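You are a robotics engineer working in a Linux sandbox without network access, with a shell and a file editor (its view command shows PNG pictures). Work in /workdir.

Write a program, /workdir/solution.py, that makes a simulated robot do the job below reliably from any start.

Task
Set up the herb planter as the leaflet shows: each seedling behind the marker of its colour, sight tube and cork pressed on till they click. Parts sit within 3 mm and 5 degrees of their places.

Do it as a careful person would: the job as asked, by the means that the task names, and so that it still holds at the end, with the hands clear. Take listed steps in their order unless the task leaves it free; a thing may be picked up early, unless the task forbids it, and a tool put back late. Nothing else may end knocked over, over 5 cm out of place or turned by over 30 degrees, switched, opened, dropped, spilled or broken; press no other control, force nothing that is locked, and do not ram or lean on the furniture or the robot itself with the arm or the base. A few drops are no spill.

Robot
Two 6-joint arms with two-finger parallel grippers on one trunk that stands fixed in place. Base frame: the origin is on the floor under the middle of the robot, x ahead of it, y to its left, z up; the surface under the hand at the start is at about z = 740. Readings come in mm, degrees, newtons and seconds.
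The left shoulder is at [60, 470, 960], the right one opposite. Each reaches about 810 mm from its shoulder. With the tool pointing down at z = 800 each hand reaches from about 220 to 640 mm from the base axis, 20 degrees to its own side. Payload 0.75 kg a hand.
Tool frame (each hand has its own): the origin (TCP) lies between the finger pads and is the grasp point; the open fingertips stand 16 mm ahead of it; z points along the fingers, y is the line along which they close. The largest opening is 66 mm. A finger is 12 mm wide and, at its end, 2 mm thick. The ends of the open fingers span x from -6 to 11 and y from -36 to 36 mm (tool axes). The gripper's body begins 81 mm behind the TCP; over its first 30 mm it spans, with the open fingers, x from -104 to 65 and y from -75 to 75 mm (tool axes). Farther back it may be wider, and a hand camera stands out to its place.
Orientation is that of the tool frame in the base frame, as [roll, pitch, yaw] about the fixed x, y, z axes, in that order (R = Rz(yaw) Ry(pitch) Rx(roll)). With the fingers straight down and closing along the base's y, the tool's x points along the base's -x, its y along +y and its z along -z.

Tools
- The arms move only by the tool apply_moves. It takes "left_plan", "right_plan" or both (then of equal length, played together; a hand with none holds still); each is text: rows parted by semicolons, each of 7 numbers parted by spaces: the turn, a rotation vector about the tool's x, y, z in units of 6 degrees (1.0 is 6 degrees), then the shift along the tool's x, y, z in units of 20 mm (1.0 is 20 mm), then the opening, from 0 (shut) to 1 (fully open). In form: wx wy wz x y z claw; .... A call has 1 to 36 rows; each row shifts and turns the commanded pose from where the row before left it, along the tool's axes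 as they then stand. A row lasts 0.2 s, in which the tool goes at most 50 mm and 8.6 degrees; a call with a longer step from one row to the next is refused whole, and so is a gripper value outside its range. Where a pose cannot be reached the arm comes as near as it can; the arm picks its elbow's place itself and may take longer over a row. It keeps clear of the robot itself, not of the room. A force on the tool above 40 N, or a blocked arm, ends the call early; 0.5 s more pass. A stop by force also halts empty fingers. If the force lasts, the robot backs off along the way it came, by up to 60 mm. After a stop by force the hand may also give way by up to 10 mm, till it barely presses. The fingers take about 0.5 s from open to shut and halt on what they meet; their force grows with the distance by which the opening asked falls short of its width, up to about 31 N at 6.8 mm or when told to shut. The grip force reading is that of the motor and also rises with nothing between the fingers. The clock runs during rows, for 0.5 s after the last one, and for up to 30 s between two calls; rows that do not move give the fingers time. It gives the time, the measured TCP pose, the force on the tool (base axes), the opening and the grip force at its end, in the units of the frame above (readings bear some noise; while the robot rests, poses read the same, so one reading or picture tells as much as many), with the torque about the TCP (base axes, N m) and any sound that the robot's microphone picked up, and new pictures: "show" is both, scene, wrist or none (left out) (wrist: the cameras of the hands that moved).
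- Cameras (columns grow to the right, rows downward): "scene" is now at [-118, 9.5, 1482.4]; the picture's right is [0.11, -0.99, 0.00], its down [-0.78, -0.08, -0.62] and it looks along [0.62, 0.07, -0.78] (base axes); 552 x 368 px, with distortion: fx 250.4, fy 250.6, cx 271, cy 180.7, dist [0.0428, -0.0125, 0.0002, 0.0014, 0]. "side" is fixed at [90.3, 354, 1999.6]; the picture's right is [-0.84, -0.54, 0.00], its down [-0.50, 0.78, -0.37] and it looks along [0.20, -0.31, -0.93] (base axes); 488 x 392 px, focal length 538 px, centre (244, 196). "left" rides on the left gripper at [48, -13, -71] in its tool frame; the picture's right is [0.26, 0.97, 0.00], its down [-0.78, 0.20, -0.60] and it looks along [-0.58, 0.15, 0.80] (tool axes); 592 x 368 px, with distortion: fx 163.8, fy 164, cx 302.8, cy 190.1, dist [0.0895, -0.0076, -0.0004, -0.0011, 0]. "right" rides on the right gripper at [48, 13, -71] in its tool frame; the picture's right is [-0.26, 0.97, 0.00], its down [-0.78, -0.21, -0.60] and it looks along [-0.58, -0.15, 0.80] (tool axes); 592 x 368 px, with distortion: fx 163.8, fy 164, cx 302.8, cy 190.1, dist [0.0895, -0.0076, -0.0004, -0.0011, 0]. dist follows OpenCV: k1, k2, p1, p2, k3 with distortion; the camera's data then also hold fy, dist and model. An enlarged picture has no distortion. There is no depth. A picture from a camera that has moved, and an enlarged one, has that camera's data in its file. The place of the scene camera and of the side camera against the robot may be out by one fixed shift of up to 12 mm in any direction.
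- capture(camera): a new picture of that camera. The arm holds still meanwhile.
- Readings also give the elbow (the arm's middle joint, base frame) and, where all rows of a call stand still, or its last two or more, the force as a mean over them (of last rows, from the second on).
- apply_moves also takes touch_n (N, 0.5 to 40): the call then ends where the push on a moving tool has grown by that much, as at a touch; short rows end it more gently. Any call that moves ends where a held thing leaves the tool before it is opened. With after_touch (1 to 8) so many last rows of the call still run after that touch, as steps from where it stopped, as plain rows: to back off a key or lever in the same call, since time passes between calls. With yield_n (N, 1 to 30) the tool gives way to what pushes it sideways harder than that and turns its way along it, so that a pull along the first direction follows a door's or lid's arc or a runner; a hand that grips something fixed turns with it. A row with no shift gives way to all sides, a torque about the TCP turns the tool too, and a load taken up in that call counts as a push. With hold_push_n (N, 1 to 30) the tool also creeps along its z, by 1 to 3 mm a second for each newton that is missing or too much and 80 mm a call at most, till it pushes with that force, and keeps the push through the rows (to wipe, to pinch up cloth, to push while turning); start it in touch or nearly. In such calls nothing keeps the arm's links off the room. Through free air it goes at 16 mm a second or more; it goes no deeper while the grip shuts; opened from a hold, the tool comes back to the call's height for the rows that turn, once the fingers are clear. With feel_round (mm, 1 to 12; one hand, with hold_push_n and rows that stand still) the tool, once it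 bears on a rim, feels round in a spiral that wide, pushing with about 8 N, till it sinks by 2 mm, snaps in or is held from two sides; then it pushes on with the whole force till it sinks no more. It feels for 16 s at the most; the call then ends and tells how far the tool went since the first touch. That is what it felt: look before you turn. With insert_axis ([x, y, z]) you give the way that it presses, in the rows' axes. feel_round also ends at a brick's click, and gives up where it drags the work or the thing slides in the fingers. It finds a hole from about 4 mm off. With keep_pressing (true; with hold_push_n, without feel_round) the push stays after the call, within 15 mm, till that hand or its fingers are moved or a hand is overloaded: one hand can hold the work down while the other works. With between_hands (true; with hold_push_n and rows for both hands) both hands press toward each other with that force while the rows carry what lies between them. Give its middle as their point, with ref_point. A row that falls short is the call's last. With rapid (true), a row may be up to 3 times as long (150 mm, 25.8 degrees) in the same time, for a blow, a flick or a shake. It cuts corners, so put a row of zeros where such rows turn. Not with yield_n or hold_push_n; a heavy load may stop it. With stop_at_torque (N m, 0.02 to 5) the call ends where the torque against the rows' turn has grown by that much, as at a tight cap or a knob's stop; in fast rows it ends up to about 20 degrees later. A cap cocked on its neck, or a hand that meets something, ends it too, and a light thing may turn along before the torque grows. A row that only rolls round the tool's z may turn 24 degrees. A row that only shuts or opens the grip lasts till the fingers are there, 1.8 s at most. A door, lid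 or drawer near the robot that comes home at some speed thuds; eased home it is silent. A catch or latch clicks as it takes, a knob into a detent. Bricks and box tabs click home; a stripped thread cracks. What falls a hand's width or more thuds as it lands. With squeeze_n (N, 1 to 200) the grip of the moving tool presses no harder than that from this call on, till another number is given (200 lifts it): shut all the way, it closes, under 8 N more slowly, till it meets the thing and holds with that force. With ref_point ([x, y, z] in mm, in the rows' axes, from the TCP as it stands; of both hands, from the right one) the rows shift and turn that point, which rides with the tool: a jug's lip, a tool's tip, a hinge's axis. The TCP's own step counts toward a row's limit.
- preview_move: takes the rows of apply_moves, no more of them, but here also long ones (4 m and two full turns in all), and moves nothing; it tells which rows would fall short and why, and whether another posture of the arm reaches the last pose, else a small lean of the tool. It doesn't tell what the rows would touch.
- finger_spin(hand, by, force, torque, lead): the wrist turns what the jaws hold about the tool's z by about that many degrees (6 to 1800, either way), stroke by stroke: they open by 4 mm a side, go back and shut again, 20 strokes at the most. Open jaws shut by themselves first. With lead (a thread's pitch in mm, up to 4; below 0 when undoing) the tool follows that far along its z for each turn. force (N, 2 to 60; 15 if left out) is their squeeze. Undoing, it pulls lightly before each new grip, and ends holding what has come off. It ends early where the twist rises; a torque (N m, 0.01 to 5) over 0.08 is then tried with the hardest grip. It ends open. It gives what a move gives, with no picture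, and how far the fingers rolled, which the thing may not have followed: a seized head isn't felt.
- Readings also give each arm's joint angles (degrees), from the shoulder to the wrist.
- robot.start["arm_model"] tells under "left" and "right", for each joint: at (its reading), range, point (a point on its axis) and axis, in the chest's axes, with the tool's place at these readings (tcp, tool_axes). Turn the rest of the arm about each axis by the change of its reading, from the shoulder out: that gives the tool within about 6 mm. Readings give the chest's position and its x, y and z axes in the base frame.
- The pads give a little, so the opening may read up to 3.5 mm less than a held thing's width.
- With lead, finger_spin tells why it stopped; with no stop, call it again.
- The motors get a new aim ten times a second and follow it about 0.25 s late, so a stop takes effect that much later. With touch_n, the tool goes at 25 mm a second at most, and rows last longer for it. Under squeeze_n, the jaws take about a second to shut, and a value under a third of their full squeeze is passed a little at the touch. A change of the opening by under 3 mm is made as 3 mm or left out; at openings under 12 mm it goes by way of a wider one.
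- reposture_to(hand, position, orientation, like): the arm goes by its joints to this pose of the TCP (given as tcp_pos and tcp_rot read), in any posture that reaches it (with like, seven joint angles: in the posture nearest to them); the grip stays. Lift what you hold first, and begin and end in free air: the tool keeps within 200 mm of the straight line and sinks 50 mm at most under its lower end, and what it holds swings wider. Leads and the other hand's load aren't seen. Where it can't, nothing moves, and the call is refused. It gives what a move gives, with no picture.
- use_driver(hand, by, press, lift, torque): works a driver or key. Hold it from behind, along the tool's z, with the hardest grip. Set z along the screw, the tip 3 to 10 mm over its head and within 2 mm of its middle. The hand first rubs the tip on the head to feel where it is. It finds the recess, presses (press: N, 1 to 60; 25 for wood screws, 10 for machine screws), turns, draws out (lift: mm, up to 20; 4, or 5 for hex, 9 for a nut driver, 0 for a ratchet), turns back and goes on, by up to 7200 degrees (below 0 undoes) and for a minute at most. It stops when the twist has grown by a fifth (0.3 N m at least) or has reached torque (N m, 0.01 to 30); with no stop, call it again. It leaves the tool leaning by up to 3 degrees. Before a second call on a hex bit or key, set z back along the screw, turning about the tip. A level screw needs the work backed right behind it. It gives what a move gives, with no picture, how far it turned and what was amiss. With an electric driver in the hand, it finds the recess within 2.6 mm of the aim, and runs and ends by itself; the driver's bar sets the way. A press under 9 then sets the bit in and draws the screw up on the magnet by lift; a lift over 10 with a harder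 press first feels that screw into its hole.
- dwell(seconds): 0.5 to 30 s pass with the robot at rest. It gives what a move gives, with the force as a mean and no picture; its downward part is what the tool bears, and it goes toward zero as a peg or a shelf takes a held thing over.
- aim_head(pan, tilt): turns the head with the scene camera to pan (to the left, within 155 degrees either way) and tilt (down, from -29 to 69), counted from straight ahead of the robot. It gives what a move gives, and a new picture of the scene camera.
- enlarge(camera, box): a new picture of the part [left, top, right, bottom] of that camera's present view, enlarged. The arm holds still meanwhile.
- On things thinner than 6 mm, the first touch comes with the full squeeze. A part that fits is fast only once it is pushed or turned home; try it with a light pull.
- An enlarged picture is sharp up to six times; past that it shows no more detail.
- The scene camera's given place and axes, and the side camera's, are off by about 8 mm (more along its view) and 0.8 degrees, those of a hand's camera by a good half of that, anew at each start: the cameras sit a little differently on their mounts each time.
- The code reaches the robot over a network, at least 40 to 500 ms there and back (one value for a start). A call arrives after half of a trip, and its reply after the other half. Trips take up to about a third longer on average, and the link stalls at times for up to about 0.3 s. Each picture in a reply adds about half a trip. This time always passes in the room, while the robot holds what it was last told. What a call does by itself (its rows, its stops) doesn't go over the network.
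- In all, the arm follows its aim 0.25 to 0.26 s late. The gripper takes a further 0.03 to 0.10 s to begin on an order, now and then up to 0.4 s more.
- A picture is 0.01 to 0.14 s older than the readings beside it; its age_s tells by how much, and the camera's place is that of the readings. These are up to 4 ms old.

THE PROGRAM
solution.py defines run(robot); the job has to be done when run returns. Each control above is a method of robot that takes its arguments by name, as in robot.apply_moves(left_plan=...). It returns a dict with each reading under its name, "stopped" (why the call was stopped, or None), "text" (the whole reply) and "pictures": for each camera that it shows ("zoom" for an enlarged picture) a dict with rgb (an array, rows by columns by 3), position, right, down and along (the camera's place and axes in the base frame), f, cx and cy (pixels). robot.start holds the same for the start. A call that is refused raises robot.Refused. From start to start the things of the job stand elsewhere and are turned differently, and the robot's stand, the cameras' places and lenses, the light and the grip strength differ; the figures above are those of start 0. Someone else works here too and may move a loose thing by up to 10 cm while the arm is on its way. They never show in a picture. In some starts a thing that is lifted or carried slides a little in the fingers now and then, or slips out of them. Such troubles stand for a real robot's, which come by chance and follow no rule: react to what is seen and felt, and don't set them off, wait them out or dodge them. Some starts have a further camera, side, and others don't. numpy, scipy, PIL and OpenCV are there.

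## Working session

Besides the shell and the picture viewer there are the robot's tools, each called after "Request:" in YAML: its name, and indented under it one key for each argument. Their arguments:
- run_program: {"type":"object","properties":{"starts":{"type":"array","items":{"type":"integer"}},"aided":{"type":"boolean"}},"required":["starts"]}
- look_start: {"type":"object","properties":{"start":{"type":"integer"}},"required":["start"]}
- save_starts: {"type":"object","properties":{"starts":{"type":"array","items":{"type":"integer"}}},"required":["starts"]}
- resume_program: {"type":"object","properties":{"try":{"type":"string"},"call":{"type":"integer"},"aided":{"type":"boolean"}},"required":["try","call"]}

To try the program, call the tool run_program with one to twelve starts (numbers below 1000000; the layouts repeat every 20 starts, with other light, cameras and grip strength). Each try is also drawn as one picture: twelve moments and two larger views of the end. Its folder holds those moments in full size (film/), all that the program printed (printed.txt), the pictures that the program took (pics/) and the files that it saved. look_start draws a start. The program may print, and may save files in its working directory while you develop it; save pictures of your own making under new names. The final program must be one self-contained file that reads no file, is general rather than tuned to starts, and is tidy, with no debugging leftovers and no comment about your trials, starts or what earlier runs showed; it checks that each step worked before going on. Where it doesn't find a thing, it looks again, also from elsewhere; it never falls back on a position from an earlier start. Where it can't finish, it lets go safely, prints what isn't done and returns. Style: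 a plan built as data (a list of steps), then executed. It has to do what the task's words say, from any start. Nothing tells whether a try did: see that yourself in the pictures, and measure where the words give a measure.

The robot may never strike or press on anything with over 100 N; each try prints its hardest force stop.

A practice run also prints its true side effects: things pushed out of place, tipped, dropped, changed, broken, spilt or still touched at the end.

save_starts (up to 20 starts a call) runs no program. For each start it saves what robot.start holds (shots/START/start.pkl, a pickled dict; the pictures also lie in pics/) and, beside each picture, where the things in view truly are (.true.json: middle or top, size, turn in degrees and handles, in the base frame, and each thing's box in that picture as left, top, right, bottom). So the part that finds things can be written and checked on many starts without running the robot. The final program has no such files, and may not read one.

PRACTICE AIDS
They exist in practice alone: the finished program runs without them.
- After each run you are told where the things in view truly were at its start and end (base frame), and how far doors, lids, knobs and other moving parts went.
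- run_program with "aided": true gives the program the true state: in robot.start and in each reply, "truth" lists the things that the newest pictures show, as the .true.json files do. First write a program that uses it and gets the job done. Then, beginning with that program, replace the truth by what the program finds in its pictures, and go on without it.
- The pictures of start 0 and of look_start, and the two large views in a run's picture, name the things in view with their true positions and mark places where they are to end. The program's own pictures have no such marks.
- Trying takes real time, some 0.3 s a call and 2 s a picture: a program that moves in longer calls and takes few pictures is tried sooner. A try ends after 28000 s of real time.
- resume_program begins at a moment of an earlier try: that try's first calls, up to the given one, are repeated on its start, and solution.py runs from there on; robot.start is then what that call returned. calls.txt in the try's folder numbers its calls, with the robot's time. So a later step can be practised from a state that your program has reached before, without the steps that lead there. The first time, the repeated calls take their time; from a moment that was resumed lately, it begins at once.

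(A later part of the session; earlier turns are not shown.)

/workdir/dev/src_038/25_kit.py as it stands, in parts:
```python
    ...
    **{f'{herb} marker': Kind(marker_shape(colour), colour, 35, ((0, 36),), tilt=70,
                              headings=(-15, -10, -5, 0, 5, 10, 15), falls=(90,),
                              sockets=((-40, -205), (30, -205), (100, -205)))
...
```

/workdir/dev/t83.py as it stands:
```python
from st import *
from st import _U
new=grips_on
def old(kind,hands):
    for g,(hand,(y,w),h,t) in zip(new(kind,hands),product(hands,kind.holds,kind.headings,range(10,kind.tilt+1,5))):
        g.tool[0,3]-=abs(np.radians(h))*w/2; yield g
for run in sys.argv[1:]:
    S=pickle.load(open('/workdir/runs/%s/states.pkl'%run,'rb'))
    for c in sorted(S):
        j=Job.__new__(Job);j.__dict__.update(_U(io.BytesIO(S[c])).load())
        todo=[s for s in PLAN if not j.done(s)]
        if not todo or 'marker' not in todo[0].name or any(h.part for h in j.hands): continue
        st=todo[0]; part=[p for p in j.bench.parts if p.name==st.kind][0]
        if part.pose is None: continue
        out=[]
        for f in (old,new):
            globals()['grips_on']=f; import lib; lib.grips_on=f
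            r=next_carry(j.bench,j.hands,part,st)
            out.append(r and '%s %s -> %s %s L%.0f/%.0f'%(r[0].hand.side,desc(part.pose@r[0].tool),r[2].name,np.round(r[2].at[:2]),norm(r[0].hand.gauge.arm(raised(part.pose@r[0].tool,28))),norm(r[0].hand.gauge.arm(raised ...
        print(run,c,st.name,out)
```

```bash
cd /workdir; sed -i 's/headings=(-15, -10, -5, 0, 5, 10, 15)/headings=(-10, -5, 0, 5, 10)/' src/25_kit.py; dev/build.sh; cd dev; python3 t83.py 036_start246 036_start266 032_start186 039_start326 039_start366 039_start346 036_start250 036_start252 039_start330 2>&1 | cut -c1-260
```

```text
2405 lines
036_start246 502 basil marker ['right h-2 t35 -> stop [-45. -70.] L545/590', 'right h-2 t35 -> stop [-45. -70.] L545/590']
036_start246 543 basil marker ['left h-12 t45 -> basil marker [-45.  70.] L590/489', 'left h-7 t50 -> basil marker [-45.  70.] L590/486']
036_start246 590 chives marker ['right h10 t55 -> chives marker [-45.   0.] L378/587', 'right h10 t55 -> chives marker [-45.   0.] L380/589']
036_start246 631 chives marker ['left h-12 t45 -> chives marker [-45.   0.] L591/540', 'left h-7 t50 -> chives marker [-45.   0.] L591/539']
036_start246 672 parsley marker ['right h-1 t35 -> parsley marker [-45. -70.] L487/589', 'right h-1 t35 -> parsley marker [-45. -70.] L487/589']
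036_start266 504 basil marker ['right h-1 t35 -> stop [-45. -70.] L545/589', 'right h-1 t35 -> stop [-45. -70.] L545/589']
036_start266 553 basil marker ['left h-10 t45 -> basil marker [-45.  70.] L592/489', 'left h-10 t45 -> basil marker [-45.  70.] L594/492']
036_start266 594 chives marker ['right h10 t55 -> chives marker [-45.   0.] L380/589', 'right h10 t55 -> chives marker [-45.   0.] L382/590']
036_start266 656 parsley marker ['right h-1 t35 -> parsley marker [-45. -70.] L489/589', 'right h-1 t35 -> parsley marker [-45. -70.] L489/589']
032_start186 489 basil marker ['right h-1 t40 -> stop [-45. -70.] L533/580', 'right h-1 t40 -> stop [-45. -70.] L533/580']
032_start186 533 basil marker ['left h-12 t45 -> basil marker [-45.  70.] L588/489', 'left h-7 t50 -> basil marker [-45.  70.] L588/486']
032_start186 571 chives marker ['right h10 t55 -> chives marker [-45.   0.] L377/586', 'right h10 t55 -> chives marker [-45.   0.] L379/588']
032_start186 656 parsley marker ['right h-1 t35 -> parsley marker [-45. -70.] L488/590', 'right h-1 t35 -> parsley marker [-45. -70.] L488/590']
039_start326 486 basil marker ['right h-1 t40 -> stop [-45. -70.] L534/580', 'right h-1 t40 -> stop [-45. -70.] L534/580']
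039_start326 567 basil marker ['left h-11 t45 -> basil marker [-45.  70.] L593/492', 'left h-11 t50 -> basil marker [-45.  70.] L585/482']
039_start326 603 chives marker ['right h10 t55 -> chives marker [-45.   0.] L381/589', 'right h10 t55 -> chives marker [-45.   0.] L383/590']
039_start326 646 chives marker ['left h-11 t50 -> chives marker [-45.   0.] L583/530', 'left h-11 t50 -> chives marker [-45.   0.] L585/532']
039_start326 682 parsley marker ['right h-1 t35 -> parsley marker [-45. -70.] L491/589', 'right h-1 t35 -> parsley marker [-45. -70.] L491/589']
039_start366 583 basil marker ['right h-2 t35 -> stop [-45. -70.] L544/587', 'right h-2 t35 -> stop [-45. -70.] L544/587']
039_start366 624 basil marker ['left h-10 t45 -> basil marker [-45.  70.] L593/491', 'left h-10 t50 -> basil marker [-45.  70.] L585/481']
039_start366 670 chives marker ['right h9 t55 -> chives marker [-45.   0.] L381/590', 'right h9 t55 -> chives marker [-45.   0.] L384/591']
039_start366 700 chives marker ['right h11 t55 -> chives marker [-45.   0.] L377/589', 'right h11 t55 -> chives marker [-45.   0.] L379/591']
039_start366 717 chives marker ['right h3 t35 -> stop [-45. -70.] L429/589', 'right h3 t35 -> stop [-45. -70.] L429/589']
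039_start366 820 chives marker ['left h-89 t35 -> chives marker [-45.   0.] L474/534', 'left h-89 t35 -> chives marker [-45.   0.] L474/534']
039_start366 916 parsley marker ['right h-3 t40 -> parsley marker [-45. -70.] L476/580', 'right h-3 t40 -> parsley marker [-45. -70.] L476/580']
039_start346 489 basil marker ['right h-2 t40 -> stop [-45. -70.] L534/581', 'right h-2 t40 -> stop [-45. -70.] L534/581']
039_start346 535 basil marker ['left h-12 t45 -> basil marker [-45.  70.] L592/491', 'left h-7 t50 -> basil marker [-45.  70.] L592/488']
039_start346 580 chives marker ['right h9 t55 -> chives marker [-45.   0.] L381/589', 'right h9 t55 -> chives marker [-45.   0.] L383/591']
036_start250 477 basil marker ['right h-1 t30 -> stop [-45. -70.] L523/574', 'right h-1 t30 -> stop [-45. -70.] L523/574']
036_start250 517 basil marker ['left h-6 t40 -> basil marker [-45.  70.] L582/473', 'left h-6 t40 -> basil marker [-45.  70.] L583/474']
036_start250 561 chives marker ['right h4 t45 -> chives marker [-45.   0.] L377/590', 'right h4 t45 -> chives marker [-45.   0.] L378/591']
036_start250 601 parsley marker ['right h-1 t25 -> parsley marker [-45. -70.] L480/581', 'right h-1 t25 -> parsley marker [-45. -70.] L480/581']
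036_start252 470 basil marker ['right h-1 t25 -> stop [-45. -70.] L526/575', 'right h-1 t25 -> stop [-45. -70.] L526/575']
036_start252 513 basil marker ['left h-5 t40 -> basil marker [-45.  70.] L584/475', 'left h-5 t40 -> basil marker [-45.  70.] L585/477']
036_start252 550 chives marker ['right h-1 t50 -> chives marker [-45.   0.] L373/589', 'right h-1 t50 -> chives marker [-45.   0.] L373/589']
036_start252 595 parsley marker ['right h-1 t25 -> parsley marker [-45. -70.] L471/575', 'right h-1 t25 -> parsley marker [-45. -70.] L471/575']
039_start330 431 basil marker ['right h-1 t30 -> stop [-45. -70.] L524/573', 'right h-1 t30 -> stop [-45. -70.] L524/573']
039_start330 469 basil marker ['left h-0 t40 -> basil marker [-45.  70.] L589/478', 'left h-0 t40 -> basil marker [-45.  70.] L589/478']
039_start330 507 chives marker ['right h5 t45 -> chives marker [-45.   0.] L380/593', 'right h5 t45 -> chives marker [-45.   0.] L381/594']
039_start330 558 parsley marker ['right h-0 t30 -> parsley marker [-45. -70.] L472/573', 'right h-0 t30 -> parsley marker [-45. -70.] L472/573']
```

```bash
cd /workdir; tail -60 runs/039_start346/dev.txt | cut -c1-200; cat runs/039_start346/printed.txt | tail -30 | cut -c1-200
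```

```text
  File "solution.py", line 2377, in _succ
    try: action(*args)
         ~~~~~~^^^^^^^
  File "solution.py", line 2165, in recover
    self.survey()
    ~~~~~~~~~~~^^
  File "solution.py", line 1857, in survey
    self.bench.survey([hand.part for hand in self.hands])
    ~~~~~~~~~~~~~~~~~^^^^^^^^^^^^^^^^^^^^^^^^^^^^^^^^^^^^
  File "solution.py", line 2280, in g
    try: return f(s, *a, **k)
                ~^^^^^^^^^^^^
  File "solution.py", line 1239, in survey
    frame = self.search(part, views[0], self.fix @ view.given, part.kind.falls)
  File "solution.py", line 2314, in g
    f = io.BytesIO(); _P(f).dump(dict(what=name, bench=s, part=part, view=view, camera=camera, masks=a[0], area=a[1], call=CALLS[0], truth=TRUTH.get('now'))); SEARCH.append(f.getvalue()); pickle.dump(
                                                                                                                ~^^^
IndexError: tuple index out of range

#947    search chives marker 0.0/0r 0.0/0r 0.0/0r 0.0/0r 
#947 survey missing ['chives marker'] float 0.00
   TILTED chives marker [572.0, 43.0, 825.0] -153.0 19
CRASH Traceback (most recent call last):
  File "solution.py", line 2377, in _succ
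    try: action(*args)
         ~~~~~~^^^^^^^
  File "solution.py", line 2165, in recover
    self.survey()
    ~~~~~~~~~~~^^
  File "solution.py", line 1857, in survey
    self.bench.survey([hand.part for hand in self.hands])
    ~~~~~~~~~~~~~~~~~^^^^^^^^^^^^^^^^^^^^^^^^^^^^^^^^^^^^
  File "solution.py", line 2280, in g
    try: return f(s, *a, **k)
                ~^^^^^^^^^^^^
  File "solution.py", line 1239, in survey
    frame = self.search(part, views[0], self.fix @ view.given, part.kind.falls)
  File "solution.py", line 2314, in g
    f = io.BytesIO(); _P(f).dump(dict(what=name, bench=s, part=part, view=view, camera=camera, masks=a[0], area=a[1], call=CALLS[0], truth=TRUTH.get('now'))); SEARCH.append(f.getvalue()); pickle.dump(
                                                                                                                ~^^^
IndexError: tuple index out of range

Not done: chives marker, parsley marker
level float [610.0, 167.0, 792.0] -85.0 0 [759.0, 825.0]
bamboo deck [610.0, 44.0, 807.0] -90.0 0 [796.0, 819.0]
slotted plant pot [611.0, 113.0, 805.0] -62.0 0 [786.0, 824.0]
basil seedling [611.0, 113.0, 828.0] -36.0 0 [790.0, 867.0]
basil marker [566.0, 114.0, 807.0] -91.0 0 [780.0, 834.0]
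slotted plant pot [611.0, 43.0, 805.0] -23.0 0 [786.0, 824.0]
chives seedling [611.0, 42.0, 835.0] -46.0 0 [790.0, 880.0]
chives marker [572.0, 43.0, 825.0] -153.0 19 [794.0, 856.0]
slotted plant pot [611.0, -25.0, 805.0] -44.0 0 [786.0, 824.0]
parsley seedling [611.0, -25.0, 825.0] -44.0 0 [790.0, 860.0]
parsley marker [558.0, -160.0, 779.0] -90.0 0 [752.0, 806.0]
clear sight tube [611.0, 167.0, 835.0] -91.0 0 [812.0, 857.0]
cork stopper [610.0, -79.0, 813.0] -167.0 0 [800.0, 826.0]
green index cap [412.0, -452.0, 747.0] -90.0 0 [740.0, 754.0]
red index cap [412.0, -512.0, 747.0] -90.0 0 [740.0, 754.0]
knurled gland nut [433.0, -275.0, 747.0] -90.0 0 [740.0, 755.0]
#947 END real 3108s cpu 772s
```

```bash
cd /workdir; cat src/45_bench.py; grep -n "search\|examine\|clues\|Trouble" runs/039_start346/dev.txt | cut -c1-170 | sed -n 1,60p
```

```text
# ---------------------------------------------------------------------------------- the map

FIXED = (0, 0, 0, 0, 0, 0)
RESTING = (0.4, 0.4, 0, 0, 0, 0.2)
STANDING = (1, 1, 0, 0, 0, 0.5)
SWIVELLING = (1, 1, 0, 0, 0, 5)
ASKEW = (4, 4, 8, 8, 8, 8)
HEAD_SLACK = (14, 14, 14, 0.8, 0.8, 0.8)
TWIST = 2.6


class Part:
    """A thing on the bench. step is the step that put it in its place, if any did."""

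    def __init__(self, name):
        self.name, self.kind, self.pose, self.last = name, KINDS[name], None, None
        self.step, self.clicked = None, False

    def body(self, slack=None, used=True):
        return Body(self.kind.shape, self.pose, slack, used=used)

    def lose(self, frame):
        """Takes the part off the map, and notes the pose that it had last."""
        self.pose, self.last, self.step, self.clicked = None, frame, None, False


def lattice(frame, half, step):
    """Points step apart on a level rectangle about the frame's origin."""
    xs, ys = (np.arange(-size, size + 0.1, pitch) for size, pitch in np.broadcast(half, step))
    return carry(frame, [(x, y, 0) for x in xs for y in ys])


def yaws(middle, reach, step):
    return [upright((0, 0, 0), middle + yaw) for yaw in np.arange(-reach, reach + 0.1, step)]


def distinct(found, count):
    """The first few of a scan's poses that lie well apart."""
    frames = []
    for _, frame in found:
        if len(frames) < count and all(norm(frame[:3, 3] - other[:3, 3]) > 12 for other in frames):
            frames.append(frame)
    return frames


def likeliest(trials, needed):
    """The pose of the best trial, if it has the support needed."""
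    return max([(needed, None), *trials], key=FIRST)[1]


def enlarged(robot, camera, view, bearer, points):
    """An enlarged view of the same camera that just shows the points."""
    pixels = view.project(carry(inverse(bearer), points))
    low, high = pixels.min(axis=0), pixels.max(axis=0)
    half = view.size / 2 * np.clip(((high - low) / view.size).max(), 1 / 6, 0.9)
    middle = ((low + high) / 2).clip(half, view.size - half)
    box = [int(value) for value in (*(middle - half), *(middle + half))]
    zoom = View(robot.enlarge(camera=camera, box=box)['pictures']['zoom'], view.mount)
    zoom.drift = view.mount @ inverse(view.given) @ zoom.given @ inverse(view.mount)
    return zoom


def box_corners(low, high):
    return np.array([(x, y, z) for x in (low[0], high[0]) for y in (low[1], high[1])
                     for z in (low[2], high[2])], float)


def herb_colour(view, camera, body, others):
    """The herb colour that is most like what the view shows of a seedling's cup or a marker."""
    colours = [colour for colour, _ in HERBS.values()]
    points = np.random.default_rng(0).uniform(body.shape.low, body.shape.high, (200, 3))
    points, eye = carry(body.before(camera), points), view.mount[:3, 3]
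    depth, stuff, _ = trace([body], camera, eye, unit(points - eye), 'table')
    shown = np.isin(stuff, [STUFF[colour] for colour in colours]) \
        & (depth < trace(others, camera, eye, unit(points - eye), 'table')[0])
    if not shown.any():
        return None
    seen = np.median(tint(tones(view.sample(view.project(points[None, shown]))))[0], axis=0)
    return min(colours, key=lambda colour: norm(seen - tint(TONES[STUFF[colour]])))


class Bench:
    """Where the parts are, as the head camera sees them. The trough sets the map's frame."""

    def __init__(self, robot):
        self.robot, self.fix = robot, np.eye(4)
        names = ['trough', 'board'] + [step.kind for step in PLAN]
        self.parts = [Part(name) for name in sorted(names, key=list(KINDS).index)]
        self.trough, self.board = self.parts[:2]

    def known(self, *besides):
        return [part for part in self.parts if part.pose is not None and part not in besides]

    def placed(self, name):
        """The part that the step of this name has put in place."""
        bases = {'trough': self.trough, 'board': self.board}
        return {**bases, **{part.step.name: part for part in self.known() if part.step}}.get(name)

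    def seat(self, step):
        return self.placed(step.base).pose @ pose(step.at)

    def berths(self, part):
        """The steps, not yet done, whose place would take the part."""
        return [step for step in PLAN if step.kind.split()[-1] == part.name.split()[-1]
                and self.placed(step.base) and not self.placed(step.name)]

    def stack(self, part):
        """The part and those that it rests on, from the lowest up."""
        return (self.stack(self.placed(part.step.base)) if part.step else []) + [part]

    def load(self, part):
        """The parts that rest on this one."""
        return [other for other in self.known(part) if part in self.stack(other)]

    def shift(self, part, frame):
        """Gives a part a new pose. What rests on it goes along."""
        for other in self.load(part):
            other.pose = frame @ inverse(part.pose) @ other.pose
        part.pose = frame

    def bodies(self, slacks=None):
        """A body for each known part, linked as they are stacked. slacks override the usual."""
        usual = {part: RESTING if part.step else STANDING for part in self.known(self.board)}
        bodies = {part: part.body({**usual, **(slacks or {})}.get(part)) for part in self.known()}
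        for part, body in bodies.items():
            body.bases = [bodies[base] for base in self.stack(part)[:-1]]
        return bodies

    def ground(self, points, part):
        """The points where they are free for the part, at the height of what it would rest on."""
        points = np.c_[points[:, :2], np.full(len(points), self.board.pose[2, 3] - BOARD[2])]
        others = self.known(part, *self.load(part))
        for other in others:
            if other.kind.floor:
                over = np.abs(carry(inverse(other.pose), points)[:, :2]) < other.kind.floor[:2]
                level = other.pose[2, 3] + other.kind.floor[2]
                points[:, 2] = np.maximum(points[:, 2], level * over.all(axis=1))
        for other in others:
            foot = carry(inverse(other.pose), points + 4 * UP)
            points = points[other.kind.shape.clearance(foot) > 3]
        return points

    def fit_trough(self, view, frame, share):
        """Fits the trough and then the head camera, set nearer to it by that share at first."""
        trough = Body(self.trough.kind.shape, frame, (6, 6, 0, 0, 0, 3))
        camera = pose(share * (frame - view.given)[:3, 3]) @ view.given
        Fit(camera, FIXED, [trough]).run([view], (12, 5))
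        camera = Fit(camera, HEAD_SLACK, [trough]).run([view], (5, 3, 2)).bearer
        return trough.support - abs(share), trough.pose, camera

    def find_kit(self):
        """Turns the head till it sees the trough, and finds the board under that."""
        area = lattice(pose((520, 0, TABLE + BOARD[2])), (260, 400), 8)
        for pan, tilt in ((0, 52), (0, 42), (25, 48), (-25, 48)):
            view = View(self.robot.aim_head(pan=pan, tilt=tilt)['pictures']['scene'])
            score, frame = scan(view, view.given, self.trough.kind.shape, yaws(0, 45, 5), area,
                                8)[0]
            if score < 0.4:
                continue
            view = enlarged(self.robot, 'scene', view, view.given,
                            carry(frame, box_corners((-300, -300, 0), (120, 300, 0))))
            support, frame, camera = max((self.fit_trough(view, frame, share)
                                          for share in (0, -0.02, 0.02)), key=FIRST)
            if support > FOUND:
                self.trough.pose, self.fix = frame, camera @ inverse(view.given)
                self.board.pose = self.search(self.board, view, camera)
            if self.board.pose is not None:
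                return
        raise Trouble('the planter kit is not in sight')

    def guesses(self, part, view, camera, area, pitch):
        """Likely poses of a part at this pitch: in a socket or a seat, or loose in the area."""
        shape, yaw = part.kind.shape, yaw_of(self.trough.pose)
        if part is self.trough or part is self.board:
            places = lattice(self.trough.pose, (150, 150), 6)
            return distinct(scan(view, camera, shape, yaws(yaw, 24, 3), places, 6), 5)
        if pitch % 180:
            step, turns = 4, range(0, 360, 12)
        else:
            step, turns = (3, [0]) if part.kind.round else (5, yaw + np.arange(-60, 60.1, 2.5))
        found = distinct(scan(view, camera, shape, [shape.pitched(pitch, yaw) for yaw in turns],
                              self.ground(lattice(*area, step), part), step), 4)
        return found if pitch else found + [self.seat(berth) for berth in self.berths(part)] \
            + [self.board.pose @ pose((*socket, 0)) for socket in part.kind.sockets]

    def trial(self, part, views, camera, masks, frame, slack, reaches):
        """How well the views show the part and its load, fitted from frame, and at what pose."""
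        load = self.load(part)
        others = [*masks, *(other.body(used=False) for other in self.known(part, *load))]
        body = Body(part.kind.shape, frame, slack, pivot=part.kind.shape.middle)
        riders = [Body(other.kind.shape, frame @ inverse(part.pose) @ other.pose) for other in load]
        for rider in riders:
            rider.bases = [body]
        fit = Fit(camera, FIXED, others + riders + [body]).run(views, reaches)
        right = part.name.split()[0] not in HERBS \
            or herb_colour(views[0], camera, body, others) == part.kind.colour
        return fit.support * (right and body.seen > 12), body.pose

    def at_rest(self, part, views, camera, masks, area, pitches):
        """Trials of the part where it seems to stand or lie in the area, at one of the pitches."""
        return [self.trial(part, views, camera, masks, frame, np.multiply(STANDING, 3), (5, 3, 2))
                for pitch in pitches for frame in self.guesses(part, views[0], camera, area, pitch)]

    def exposure(self, part, frame, view, camera):
        """The share of the part, at frame, that no other part hides in the view."""
        eye = (camera @ view.drift @ view.mount)[:3, 3]
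        rays = carry(frame, part.kind.shape.cloud()) - eye
        others = [other.body() for other in self.known(part)]
        depth = trace(others, np.eye(4), eye, unit(rays), 'table')[0]
        return np.mean(depth > np.linalg.norm(rays, axis=1) - 1)

    def askew(self, part, views, camera, masks, patch):
        """Trials of the part, turned any way, where the first view shows a patch of its colour."""
        shape, found, eye = part.kind.shape, [], (camera @ views[0].mount)[:3, 3]
        attitudes = [pose(-axes @ shape.middle, axes)
                     for axes in Rotation.random(300 if part.kind.round else 800, 0).as_matrix()]
        spins = yaws(0, 180 * bool(part.kind.falls), 5 if part.kind.round else 180)
        for _, frame in scan(patch.view, camera, shape, attitudes, patch.points, 4, 1)[:12]:
            shifts = np.arange(-16, 41, 2)[:, None] * unit(eye - carry(frame, shape.middle))
            frame = scan(views[-1], camera, shape, [pose(axes=frame[:3, :3])],
                         frame[:3, 3] + shifts, 4, 1)[0][1]
            support, frame = self.trial(part, views, camera, masks, frame, ASKEW, (20, 10, 5, 3))
            way = -UP if fallen(frame) else (1, 0, 0)
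            spin = max(spins, key=lambda spin: (frame @ spin)[:3, 0] @ way)
            if min(self.exposure(part, frame, view, camera) for view in views) > 1 / 3:
                found.append((support - 0.08, frame @ spin))
        return found

    def propped(self, part, view, camera):
        """Trials of a long part where it lies on the trough's rim or leans on its front."""
        shape, trough, found = part.kind.shape, self.trough.pose, []
        for middle, pitches, bonus in part.kind.props:
            attitudes = [shape.pitched(pitch, yaw_of(trough) + yaw)
                         for pitch, yaw in product(pitches, np.arange(-20, 21, 2.5))]
            places = lattice(trough @ pose(middle), (45, 60), 5)
            for frame in distinct(scan(view, camera, shape, attitudes, places, 5), 3):
                support, frame = self.trial(part, [view], camera, (), frame, ASKEW, (12, 7, 4, 2))
                found.append((support + bonus, frame))
        return found

    def strays(self, part, view, camera, masks):
        """The patches of the part's colour that the map does not explain, the likeliest first."""
        def weight(patch):
            beyond = np.abs(carry(inverse(self.board.pose), patch.middle)[:2]) - BOARD[:2]
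            return patch.size * np.exp(-max(*beyond, 0) / 20)

        return sorted(patches(view, camera, [*masks, *self.bodies().values()], part.kind.colour),
                      key=weight, reverse=True)

    def clues(self, part, view, camera, masks, area):
        """Points of the area at which a hand's view hints at the part."""
        frame = likeliest(self.at_rest(part, [view], camera, masks, area, (0, *part.kind.falls)),
                          FOUND)
        spots = [patch.middle for patch in self.strays(part, view, camera, masks)[:2]]
        return spots if frame is None else [carry(frame, part.kind.shape.middle), *spots]

    def examine(self, part, views, camera, masks, area):
        """The pose in which close views from two sides show the part in the area, if they do."""
        found = self.at_rest(part, views, camera, masks, area, (0, *part.kind.falls))
        for patch in self.strays(part, views[0], camera, masks)[:1]:
            found += self.askew(part, views, camera, masks, patch)
        return likeliest(found, SHOWN)

    def search(self, part, view, camera, pitches=(0,)):
        """The pose at which the head camera shows the part at one of the pitches, if it does."""
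        found = self.at_rest(part, [view], camera, (), (self.board.pose, BOARD[:2] + 60), pitches)
        if part.kind.props:
            found += self.propped(part, view, camera)
        return likeliest(found, SURE if part.kind.holds else SHOWN)

    def refit(self, views, slack):
        """Refines the camera's and the loose parts' poses. Returns the parts that do not show.

        A marker that is twisted in its pocket counts as loose again.
        """
        markers = [part for part in self.known() if part.step and not part.kind.stands]
        bodies = self.bodies(dict.fromkeys(markers, SWIVELLING))
        fit = Fit(self.fix @ views[0].given, slack, list(bodies.values())).run(views, (5, 3, 2))
        self.fix = fit.bearer @ inverse(views[0].given)
        gone = [part for part, body in bodies.items()
                if not body.shows(FOUND if part.kind.holds and not part.step else FAINT)]
        for part in markers:
            twist = yaw_of(inverse(bodies[self.trough].pose) @ bodies[part].pose)
            if abs((twist + 90) % 180 - 90) > TWIST and part not in gone:
                part.step = None
        for part in self.known(*gone):
            if not part.step:
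                self.shift(part, bodies[part].pose)
        return gone

    def survey(self, held=()):
        """Checks each part's place and searches for those that are not where they were.

        Where a part seems to have fallen over, that place is noted for a closer look.
        """
        first = self.board.pose is None
        if first:
            self.find_kit()
        view = View(self.robot.capture(camera='scene')['pictures']['scene'])
        corner = (*(BOARD[:2] + 50), 0)
        views = [enlarged(self.robot, 'scene', view, self.fix @ view.given, carry(frame, corners))
                 for frame, corners in (
                     (self.board.pose, box_corners(np.negative(corner), corner)),
                     (self.trough.pose, box_corners((-55, -160, 0), (40, 160, 110))))]
        slack = HEAD_SLACK if first else (1, 1, 1, 0.1, 0.1, 0.1)
        gone = self.refit(views, slack)
        if any(self.trough in self.stack(part) for part in gone):
            frame = self.search(self.trough, views[0], self.fix @ view.given)
            self.shift(self.trough, self.trough.pose if frame is None else frame)
            gone = self.refit(views, slack)
        for part in self.parts[2:]:
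            if not part.step and (part in gone or part in self.known() and tumbled(part.pose)):
                part.lose(part.pose)
        for part in self.parts[2:]:
            if (part.pose is None or part in gone) and part not in held:
                frame = self.search(part, views[0], self.fix @ view.given)
                if frame is not None and not self.load(part):
                    part.pose, part.step = frame, None
                elif part.pose is None and part.kind.falls:
                    frame = self.search(part, views[0], self.fix @ view.given, part.kind.falls)
                    part.last = part.last if frame is None else frame
        self.refit(views, slack)
32:Trouble: the left camera does not show the deck where it was
33:#69    search deck 0.99/0r 0.7/86a 0.7/85a 0.67/85a 
315:Trouble: the chives marker has slipped out of the right hand
316:#607    search chives marker 0.0/0r 0.0/0r 0.0/0r 0.0/0r 
333:    frame = self.search(part, views[0], self.fix @ view.given, part.kind.falls)
335:    f = io.BytesIO(); _P(f).dump(dict(what=name, bench=s, part=part, view=view, camera=camera, masks=a[0], area=a[1], call=CALLS[0], truth=TRUTH.get('now'))); SEARCH.
339:#610    search chives marker 0.0/0r 0.0/0r 0.0/0r 0.0/0r 
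356:    frame = self.search(part, views[0], self.fix @ view.given, part.kind.falls)
358:    f = io.BytesIO(); _P(f).dump(dict(what=name, bench=s, part=part, view=view, camera=camera, masks=a[0], area=a[1], call=CALLS[0], truth=TRUTH.get('now'))); SEARCH.
362:#613    search chives marker 0.0/0r 0.0/0r 0.0/0r 0.0/0r 
379:    frame = self.search(part, views[0], self.fix @ view.given, part.kind.falls)
381:    f = io.BytesIO(); _P(f).dump(dict(what=name, bench=s, part=part, view=view, camera=camera, masks=a[0], area=a[1], call=CALLS[0], truth=TRUTH.get('now'))); SEARCH.
385:#616    search chives marker 0.0/0r 0.0/0r 0.0/0r 0.0/0r 
402:    frame = self.search(part, views[0], self.fix @ view.given, part.kind.falls)
404:    f = io.BytesIO(); _P(f).dump(dict(what=name, bench=s, part=part, view=view, camera=camera, masks=a[0], area=a[1], call=CALLS[0], truth=TRUTH.get('now'))); SEARCH.
408:#619    search chives marker 0.0/0r 0.0/0r 0.0/0r 0.0/0r 
425:    frame = self.search(part, views[0], self.fix @ view.given, part.kind.falls)
427:    f = io.BytesIO(); _P(f).dump(dict(what=name, bench=s, part=part, view=view, camera=camera, masks=a[0], area=a[1], call=CALLS[0], truth=TRUTH.get('now'))); SEARCH.
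431:#622    search chives marker 0.0/0r 0.0/0r 0.0/0r 0.0/0r 
448:    frame = self.search(part, views[0], self.fix @ view.given, part.kind.falls)
450:    f = io.BytesIO(); _P(f).dump(dict(what=name, bench=s, part=part, view=view, camera=camera, masks=a[0], area=a[1], call=CALLS[0], truth=TRUTH.get('now'))); SEARCH.
454:#625    search chives marker 0.0/0r 0.0/0r 0.0/0r 0.0/0r 
471:    frame = self.search(part, views[0], self.fix @ view.given, part.kind.falls)
473:    f = io.BytesIO(); _P(f).dump(dict(what=name, bench=s, part=part, view=view, camera=camera, masks=a[0], area=a[1], call=CALLS[0], truth=TRUTH.get('now'))); SEARCH.
477:#628    search chives marker 0.0/0r 0.0/0r 0.0/0r 0.0/0r 
494:    frame = self.search(part, views[0], self.fix @ view.given, part.kind.falls)
496:    f = io.BytesIO(); _P(f).dump(dict(what=name, bench=s, part=part, view=view, camera=camera, masks=a[0], area=a[1], call=CALLS[0], truth=TRUTH.get('now'))); SEARCH.
500:#631    search chives marker 0.0/0r 0.0/0r 0.0/0r 0.0/0r 
517:    frame = self.search(part, views[0], self.fix @ view.given, part.kind.falls)
519:    f = io.BytesIO(); _P(f).dump(dict(what=name, bench=s, part=part, view=view, camera=camera, masks=a[0], area=a[1], call=CALLS[0], truth=TRUTH.get('now'))); SEARCH.
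523:#634    search chives marker 0.0/0r 0.0/0r 0.0/0r 0.0/0r 
540:    frame = self.search(part, views[0], self.fix @ view.given, part.kind.falls)
542:    f = io.BytesIO(); _P(f).dump(dict(what=name, bench=s, part=part, view=view, camera=camera, masks=a[0], area=a[1], call=CALLS[0], truth=TRUTH.get('now'))); SEARCH.
546:#637    search chives marker 0.0/0r 0.0/0r 0.0/0r 0.0/0r 
563:    frame = self.search(part, views[0], self.fix @ view.given, part.kind.falls)
565:    f = io.BytesIO(); _P(f).dump(dict(what=name, bench=s, part=part, view=view, camera=camera, masks=a[0], area=a[1], call=CALLS[0], truth=TRUTH.get('now'))); SEARCH.
571:#641    clues chives marker 0.0/90r 0.0/90r 0.0/90r 0.0/90r [[574.0, 21.0, 820.0]]
574:#649    examine chives marker 0.54/159a 0.35/132a 0.28/121a 0.28/40a 
576:#654    clues chives marker 0.0/90r 0.0/90r 0.0/90r 0.0/90r [[494.0, -302.0, 746.0], [564.0, -292.0, 746.0]]
579:#662    examine chives marker 0.22/41a 0.22/32a 0.2/152a 0.19/146a 
582:#670    examine chives marker 0.23/136a 0.21/42a 0.2/157a 0.2/42a 
584:#675    clues chives marker 0.0/90r 0.0/90r 0.0/90r 0.0/90r []
586:#680    clues chives marker 0.23/0r 0.0/90r 0.0/90r 0.0/90r [[563.0, 23.0, 805.0]]
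588:#685    clues chives marker 0.01/0r 0.0/90r 0.0/90r 0.0/90r [[576.0, 19.0, 812.0], [564.0, 88.0, 843.0]]
591:#693    examine chives marker 0.83/96a 0.73/100a 0.73/26a 0.59/27a 
593:#698    clues chives marker 0.0/90r 0.0/90r 0.0/90r 0.0/90r [[561.0, 19.0, 807.0], [437.0, -291.0, 746.0]]
596:#706    examine chives marker 0.2/159a 0.2/129a 0.19/0r 0.17/41a 
598:#711    clues chives marker 0.0/90r 0.0/90r 0.0/90r 0.0/90r [[572.0, 19.0, 817.0]]
600:#716    clues chives marker 0.35/90r 0.33/0r 0.29/90r 0.29/0r [[424.0, -296.0, 749.0], [495.0, -296.0, 749.0]]
602:#721    clues chives marker 0.0/90r 0.0/90r 0.0/90r 0.0/90r []
604:#726    clues chives marker 0.2/90r 0.19/0r 0.0/90r 0.0/90r [[574.0, -113.0, 804.0], [565.0, -294.0, 749.0]]
607:#734    examine chives marker 0.0/151a 0.0/148a 0.0/139a 0.0/138a 
609:#739    clues chives marker 0.0/90r 0.0/90r 0.0/90r 0.0/90r []
611:#744    clues chives marker 0.42/90r 0.36/0r 0.34/0r 0.33/0r [[428.0, -284.0, 748.0], [421.0, -305.0, 748.0]]
614:#752    examine chives marker 0.23/0r 0.2/132a 0.18/159a 0.18/137a 
616:#757    clues chives marker 0.0/90r 0.0/90r 0.0/90r 0.0/90r []
617:Trouble: no chives marker is in sight
618:#762    search chives marker 0.0/0r 0.0/0r 0.0/0r 0.0/0r 
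635:    frame = self.search(part, views[0], self.fix @ view.given, part.kind.falls)
637:    f = io.BytesIO(); _P(f).dump(dict(what=name, bench=s, part=part, view=view, camera=camera, masks=a[0], area=a[1], call=CALLS[0], truth=TRUTH.get('now'))); SEARCH.
```

Request:
run_program:
  starts: [346,366,386,286,306,326]
  aided: true

```text
start 346: the program ran to its end; ended at 1529 s after 771 calls; force stops 0; side effects: none; picture: runs/040_start346/film.png
truly, at the start (base frame, mm): level float middle [490.0, 245.0, 785.0], turned -90.0 degrees; bamboo deck middle [494.0, 45.0, 763.0], turned -90.0 degrees; slotted plant pot middle [405.0, 240.0, 771.0], turned -90.0 degrees; basil seedling middle [405.0, -73.0, 790.0], turned -90.0 degrees; basil marker middle [630.0, -160.0, 779.0], turned -90.0 degrees; slotted plant pot middle [405.0, 157.0, 771.0], turned -90.0 degrees; chives seedling middle [405.0, -143.0, 797.0], turned -90.0 degrees; chives marker middle [490.0, -160.0, 779.0], turned -90.0 degrees; slotted plant pot middle [405.0, 74.0, 771.0], turned -90.0 degrees; parsley seedling middle [405.0, -3.0, 787.0], turned -90.0 degrees; parsley marker middle [560.0, -160.0, 779.0], turned -90.0 degrees; clear sight tube middle [635.0, 245.0, 774.0], turned -90.0 degrees; cork stopper middle [565.0, 247.0, 765.0], turned -90.0 degrees; knurled gland nut middle [433.0, -275.0, 747.0], turned -90.0 degrees; potting board middle [530.0, 45.0, 754.0], turned -90.0 degrees; knurled gland nut middle [502.0, -275.0, 747.0], turned -90.0 degrees
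truly, at the end (base frame, mm): level float middle [611.0, 168.0, 792.0], turned -88.0 degrees; bamboo deck middle [610.0, 45.0, 807.0], turned -90.0 degrees; slotted plant pot middle [610.0, 115.0, 805.0], turned 145.0 degrees; basil seedling middle [610.0, 114.0, 828.0], turned -95.0 degrees; basil marker middle [566.0, 116.0, 807.0], turned -90.0 degrees; slotted plant pot middle [610.0, 46.0, 805.0], turned -11.0 degrees; chives seedling middle [610.0, 46.0, 835.0], turned -47.0 degrees; chives marker middle [566.0, 46.0, 807.0], turned -90.0 degrees; slotted plant pot middle [610.0, -25.0, 805.0], turned -45.0 degrees; parsley seedling middle [609.0, -26.0, 825.0], turned -43.0 degrees; parsley marker middle [567.0, -24.0, 807.0], turned -90.0 degrees; clear sight tube middle [610.0, 168.0, 835.0], turned -84.0 degrees; cork stopper middle [610.0, -78.0, 813.0], turned -157.0 degrees; green index cap middle [412.0, -452.0, 747.0], turned -90.0 degrees; red index cap middle [412.0, -512.0, 747.0], turned -90.0 degrees; knurled gland nut middle [433.0, -275.0, 747.0], turned -90.0 degrees

start 366: the program ran to its end; ended at 1086 s after 657 calls; force stops 0; side effects: none; picture: runs/040_start366/film.png
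truly, at the start (base frame, mm): level float middle [490.0, 245.0, 785.0], turned -90.0 degrees; bamboo deck middle [494.0, 45.0, 763.0], turned -90.0 degrees; slotted plant pot middle [405.0, 240.0, 771.0], turned -90.0 degrees; basil seedling middle [405.0, -73.0, 790.0], turned -90.0 degrees; basil marker middle [630.0, -160.0, 779.0], turned -90.0 degrees; slotted plant pot middle [405.0, 157.0, 771.0], turned -90.0 degrees; chives seedling middle [405.0, -143.0, 797.0], turned -90.0 degrees; chives marker middle [490.0, -160.0, 779.0], turned -90.0 degrees; slotted plant pot middle [405.0, 74.0, 771.0], turned -90.0 degrees; parsley seedling middle [405.0, -3.0, 787.0], turned -90.0 degrees; parsley marker middle [560.0, -160.0, 779.0], turned -90.0 degrees; clear sight tube middle [635.0, 245.0, 774.0], turned -90.0 degrees; cork stopper middle [565.0, 247.0, 765.0], turned -90.0 degrees; potting board middle [530.0, 45.0, 754.0], turned -90.0 degrees; knurled gland nut middle [433.0, -275.0, 747.0], turned -90.0 degrees; blue planter trough middle [603.0, 45.0, 777.0], turned -90.0 degrees
truly, at the end (base frame, mm): level float middle [610.0, 168.0, 792.0], turned -85.0 degrees; bamboo deck middle [610.0, 44.0, 807.0], turned -90.0 degrees; slotted plant pot middle [611.0, 114.0, 805.0], turned 146.0 degrees; basil seedling middle [610.0, 114.0, 828.0], turned -95.0 degrees; basil marker middle [566.0, 115.0, 807.0], turned -90.0 degrees; slotted plant pot middle [610.0, 44.0, 805.0], turned -22.0 degrees; chives seedling middle [610.0, 45.0, 835.0], turned -46.0 degrees; chives marker middle [566.0, 44.0, 807.0], turned -90.0 degrees; slotted plant pot middle [610.0, -27.0, 805.0], turned -42.0 degrees; parsley seedling middle [611.0, -27.0, 825.0],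 turned -45.0 degrees; parsley marker middle [566.0, -25.0, 807.0], turned -90.0 degrees; clear sight tube middle [610.0, 167.0, 835.0], turned -90.0 degrees; cork stopper middle [610.0, -79.0, 813.0], turned -166.0 degrees; green index cap middle [412.0, -452.0, 747.0], turned -90.0 degrees; red index cap middle [412.0, -512.0, 747.0], turned -90.0 degrees; knurled gland nut middle [433.0, -275.0, 747.0], turned -90.0 degrees

start 386: the program ran to its end; ended at 1139 s after 660 calls; force stops 0; side effects: none; picture: runs/040_start386/film.png
truly, at the start (base frame, mm): level float middle [490.0, 245.0, 785.0], turned -90.0 degrees; bamboo deck middle [494.0, 45.0, 763.0], turned -90.0 degrees; slotted plant pot middle [405.0, 240.0, 771.0], turned -90.0 degrees; basil seedling middle [405.0, -73.0, 790.0], turned -90.0 degrees; basil marker middle [630.0, -160.0, 779.0], turned -90.0 degrees; slotted plant pot middle [405.0, 157.0, 771.0], turned -90.0 degrees; chives seedling middle [405.0, -143.0, 797.0], turned -90.0 degrees; chives marker middle [490.0, -160.0, 779.0], turned -90.0 degrees; slotted plant pot middle [405.0, 74.0, 771.0], turned -90.0 degrees; parsley seedling middle [405.0, -3.0, 787.0], turned -90.0 degrees; parsley marker middle [560.0, -160.0, 779.0], turned -90.0 degrees; clear sight tube middle [635.0, 245.0, 774.0], turned -90.0 degrees; cork stopper middle [565.0, 247.0, 765.0], turned -90.0 degrees; potting board middle [530.0, 45.0, 754.0], turned -90.0 degrees; blue planter trough middle [603.0, 45.0, 777.0], turned -90.0 degrees; knurled gland nut middle [433.0, -275.0, 747.0], turned -90.0 degrees
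truly, at the end (base frame, mm): level float middle [610.0, 167.0, 792.0], turned -85.0 degrees; bamboo deck middle [611.0, 44.0, 807.0], turned -90.0 degrees; slotted plant pot middle [611.0, 113.0, 805.0], turned 146.0 degrees; basil seedling middle [611.0, 113.0, 828.0], turned -94.0 degrees; basil marker middle [566.0, 115.0, 807.0], turned -89.0 degrees; slotted plant pot middle [611.0, 44.0, 805.0], turned -22.0 degrees; chives seedling middle [612.0, 43.0, 835.0], turned -45.0 degrees; chives marker middle [566.0, 45.0, 807.0], turned -93.0 degrees; slotted plant pot middle [610.0, -26.0, 805.0], turned -49.0 degrees; parsley seedling middle [611.0, -26.0, 825.0], turned -44.0 degrees; parsley marker middle [566.0, -25.0, 807.0], turned -89.0 degrees; clear sight tube middle [611.0, 167.0, 835.0], turned -93.0 degrees; cork stopper middle [611.0, -79.0, 813.0], turned -164.0 degrees; green index cap middle [412.0, -452.0, 747.0], turned -90.0 degrees; red index cap middle [412.0, -512.0, 747.0], turned -90.0 degrees; knurled gland nut middle [433.0, -275.0, 747.0], turned -90.0 degrees

start 286: the program ran to its end; ended at 1149 s after 723 calls; force stops 0; side effects: none; picture: runs/040_start286/film.png
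truly, at the start (base frame, mm): level float middle [490.0, 245.0, 785.0], turned -90.0 degrees; bamboo deck middle [494.0, 45.0, 763.0], turned -90.0 degrees; slotted plant pot middle [405.0, 240.0, 771.0], turned -90.0 degrees; basil seedling middle [405.0, -73.0, 790.0], turned -90.0 degrees; basil marker middle [630.0, -160.0, 779.0], turned -90.0 degrees; slotted plant pot middle [405.0, 157.0, 771.0], turned -90.0 degrees; chives seedling middle [405.0, -143.0, 797.0], turned -90.0 degrees; chives marker middle [490.0, -160.0, 779.0], turned -90.0 degrees; slotted plant pot middle [405.0, 74.0, 771.0], turned -90.0 degrees; parsley seedling middle [405.0, -3.0, 787.0], turned -90.0 degrees; parsley marker middle [560.0, -160.0, 779.0], turned -90.0 degrees; clear sight tube middle [635.0, 245.0, 774.0], turned -90.0 degrees; cork stopper middle [565.0, 247.0, 765.0], turned -90.0 degrees; potting board middle [530.0, 45.0, 754.0], turned -90.0 degrees; knurled gland nut middle [433.0, -275.0, 747.0], turned -90.0 degrees; blue planter trough middle [603.0, 45.0, 777.0], turned -90.0 degrees
truly, at the end (base frame, mm): level float middle [610.0, 168.0, 792.0], turned -89.0 degrees; bamboo deck middle [609.0, 46.0, 807.0], turned -90.0 degrees; slotted plant pot middle [609.0, 115.0, 805.0], turned 148.0 degrees; basil seedling middle [609.0, 115.0, 828.0], turned -95.0 degrees; basil marker middle [566.0, 115.0, 807.0], turned -88.0 degrees; slotted plant pot middle [610.0, 45.0, 805.0], turned -22.0 degrees; chives seedling middle [609.0, 44.0, 835.0], turned -46.0 degrees; chives marker middle [566.0, 45.0, 807.0], turned -88.0 degrees; slotted plant pot middle [610.0, -24.0, 805.0], turned -42.0 degrees; parsley seedling middle [610.0, -23.0, 825.0],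 turned -45.0 degrees; parsley marker middle [565.0, -25.0, 807.0], turned -90.0 degrees; clear sight tube middle [609.0, 169.0, 835.0], turned -91.0 degrees; cork stopper middle [609.0, -77.0, 813.0], turned -165.0 degrees; green index cap middle [412.0, -452.0, 747.0], turned -90.0 degrees; red index cap middle [412.0, -512.0, 747.0], turned -90.0 degrees; knurled gland nut middle [433.0, -275.0, 747.0], turned -90.0 degrees

start 306: the program ran to its end; ended at 1120 s after 696 calls; force stops 0; side effects: none; picture: runs/040_start306/film.png
truly, at the start (base frame, mm): level float middle [490.0, 245.0, 785.0], turned -90.0 degrees; bamboo deck middle [494.0, 45.0, 763.0], turned -90.0 degrees; slotted plant pot middle [405.0, 240.0, 771.0], turned -90.0 degrees; basil seedling middle [405.0, -73.0, 790.0], turned -90.0 degrees; basil marker middle [630.0, -160.0, 779.0], turned -90.0 degrees; slotted plant pot middle [405.0, 157.0, 771.0], turned -90.0 degrees; chives seedling middle [405.0, -143.0, 797.0], turned -90.0 degrees; chives marker middle [490.0, -160.0, 779.0], turned -90.0 degrees; slotted plant pot middle [405.0, 74.0, 771.0], turned -90.0 degrees; parsley seedling middle [405.0, -3.0, 787.0], turned -90.0 degrees; parsley marker middle [560.0, -160.0, 779.0], turned -90.0 degrees; clear sight tube middle [635.0, 245.0, 774.0], turned -90.0 degrees; cork stopper middle [565.0, 247.0, 765.0], turned -90.0 degrees; knurled gland nut middle [433.0, -275.0, 747.0], turned -90.0 degrees; potting board middle [530.0, 45.0, 754.0], turned -90.0 degrees; knurled gland nut middle [502.0, -275.0, 747.0], turned -90.0 degrees
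truly, at the end (base frame, mm): level float middle [609.0, 168.0, 792.0], turned -84.0 degrees; bamboo deck middle [609.0, 45.0, 807.0], turned -90.0 degrees; slotted plant pot middle [610.0, 115.0, 805.0], turned -130.0 degrees; basil seedling middle [610.0, 114.0, 828.0], turned -95.0 degrees; basil marker middle [565.0, 114.0, 807.0], turned -88.0 degrees; slotted plant pot middle [610.0, 44.0, 805.0], turned -19.0 degrees; chives seedling middle [610.0, 44.0, 835.0], turned -54.0 degrees; chives marker middle [566.0, 45.0, 807.0], turned -89.0 degrees; slotted plant pot middle [610.0, -25.0, 805.0], turned -44.0 degrees; parsley seedling middle [609.0, -25.0, 825.0], turned -44.0 degrees; parsley marker middle [566.0, -25.0, 807.0], turned -90.0 degrees; clear sight tube middle [609.0, 168.0, 835.0], turned -90.0 degrees; cork stopper middle [610.0, -78.0, 813.0], turned 140.0 degrees; green index cap middle [412.0, -452.0, 747.0], turned -90.0 degrees; red index cap middle [412.0, -512.0, 747.0], turned -90.0 degrees; knurled gland nut middle [433.0, -275.0, 747.0], turned -90.0 degrees

start 326: the program ran to its end; ended at 1267 s after 835 calls; force stops 0; side effects: none; picture: runs/040_start326/film.png
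truly, at the start (base frame, mm): level float middle [490.0, 245.0, 785.0], turned -90.0 degrees; bamboo deck middle [494.0, 45.0, 763.0], turned -90.0 degrees; slotted plant pot middle [405.0, 240.0, 771.0], turned -90.0 degrees; basil seedling middle [405.0, -73.0, 790.0], turned -90.0 degrees; basil marker middle [630.0, -160.0, 779.0], turned -90.0 degrees; slotted plant pot middle [405.0, 157.0, 771.0], turned -90.0 degrees; chives seedling middle [405.0, -143.0, 797.0], turned -90.0 degrees; chives marker middle [490.0, -160.0, 779.0], turned -90.0 degrees; slotted plant pot middle [405.0, 74.0, 771.0], turned -90.0 degrees; parsley seedling middle [405.0, -3.0, 787.0], turned -90.0 degrees; parsley marker middle [560.0, -160.0, 779.0], turned -90.0 degrees; clear sight tube middle [635.0, 245.0, 774.0], turned -90.0 degrees; cork stopper middle [565.0, 247.0, 765.0], turned -90.0 degrees; knurled gland nut middle [433.0, -275.0, 747.0], turned -90.0 degrees; knurled gland nut middle [502.0, -275.0, 747.0], turned -90.0 degrees; knurled gland nut middle [571.0, -275.0, 747.0], turned -90.0 degrees
truly, at the end (base frame, mm): level float middle [611.0, 168.0, 792.0], turned -87.0 degrees; bamboo deck middle [610.0, 46.0, 807.0], turned -90.0 degrees; slotted plant pot middle [611.0, 116.0, 805.0], turned 146.0 degrees; basil seedling middle [611.0, 116.0, 828.0], turned -94.0 degrees; basil marker middle [566.0, 115.0, 807.0], turned -90.0 degrees; slotted plant pot middle [610.0, 45.0, 805.0], turned -23.0 degrees; chives seedling middle [610.0, 44.0, 835.0], turned -46.0 degrees; chives marker middle [567.0, 45.0, 807.0], turned -91.0 degrees; slotted plant pot middle [611.0, -24.0, 805.0], turned -54.0 degrees; parsley seedling middle [611.0, -24.0, 825.0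], turned -45.0 degrees; parsley marker middle [567.0, -25.0, 807.0], turned -90.0 degrees; clear sight tube middle [611.0, 169.0, 835.0], turned -91.0 degrees; cork stopper middle [610.0, -77.0, 813.0], turned -165.0 degrees; green index cap middle [412.0, -452.0, 747.0], turned -90.0 degrees; red index cap middle [412.0, -512.0, 747.0], turned -90.0 degrees; knurled gland nut middle [433.0, -275.0, 747.0], turned -90.0 degrees
```

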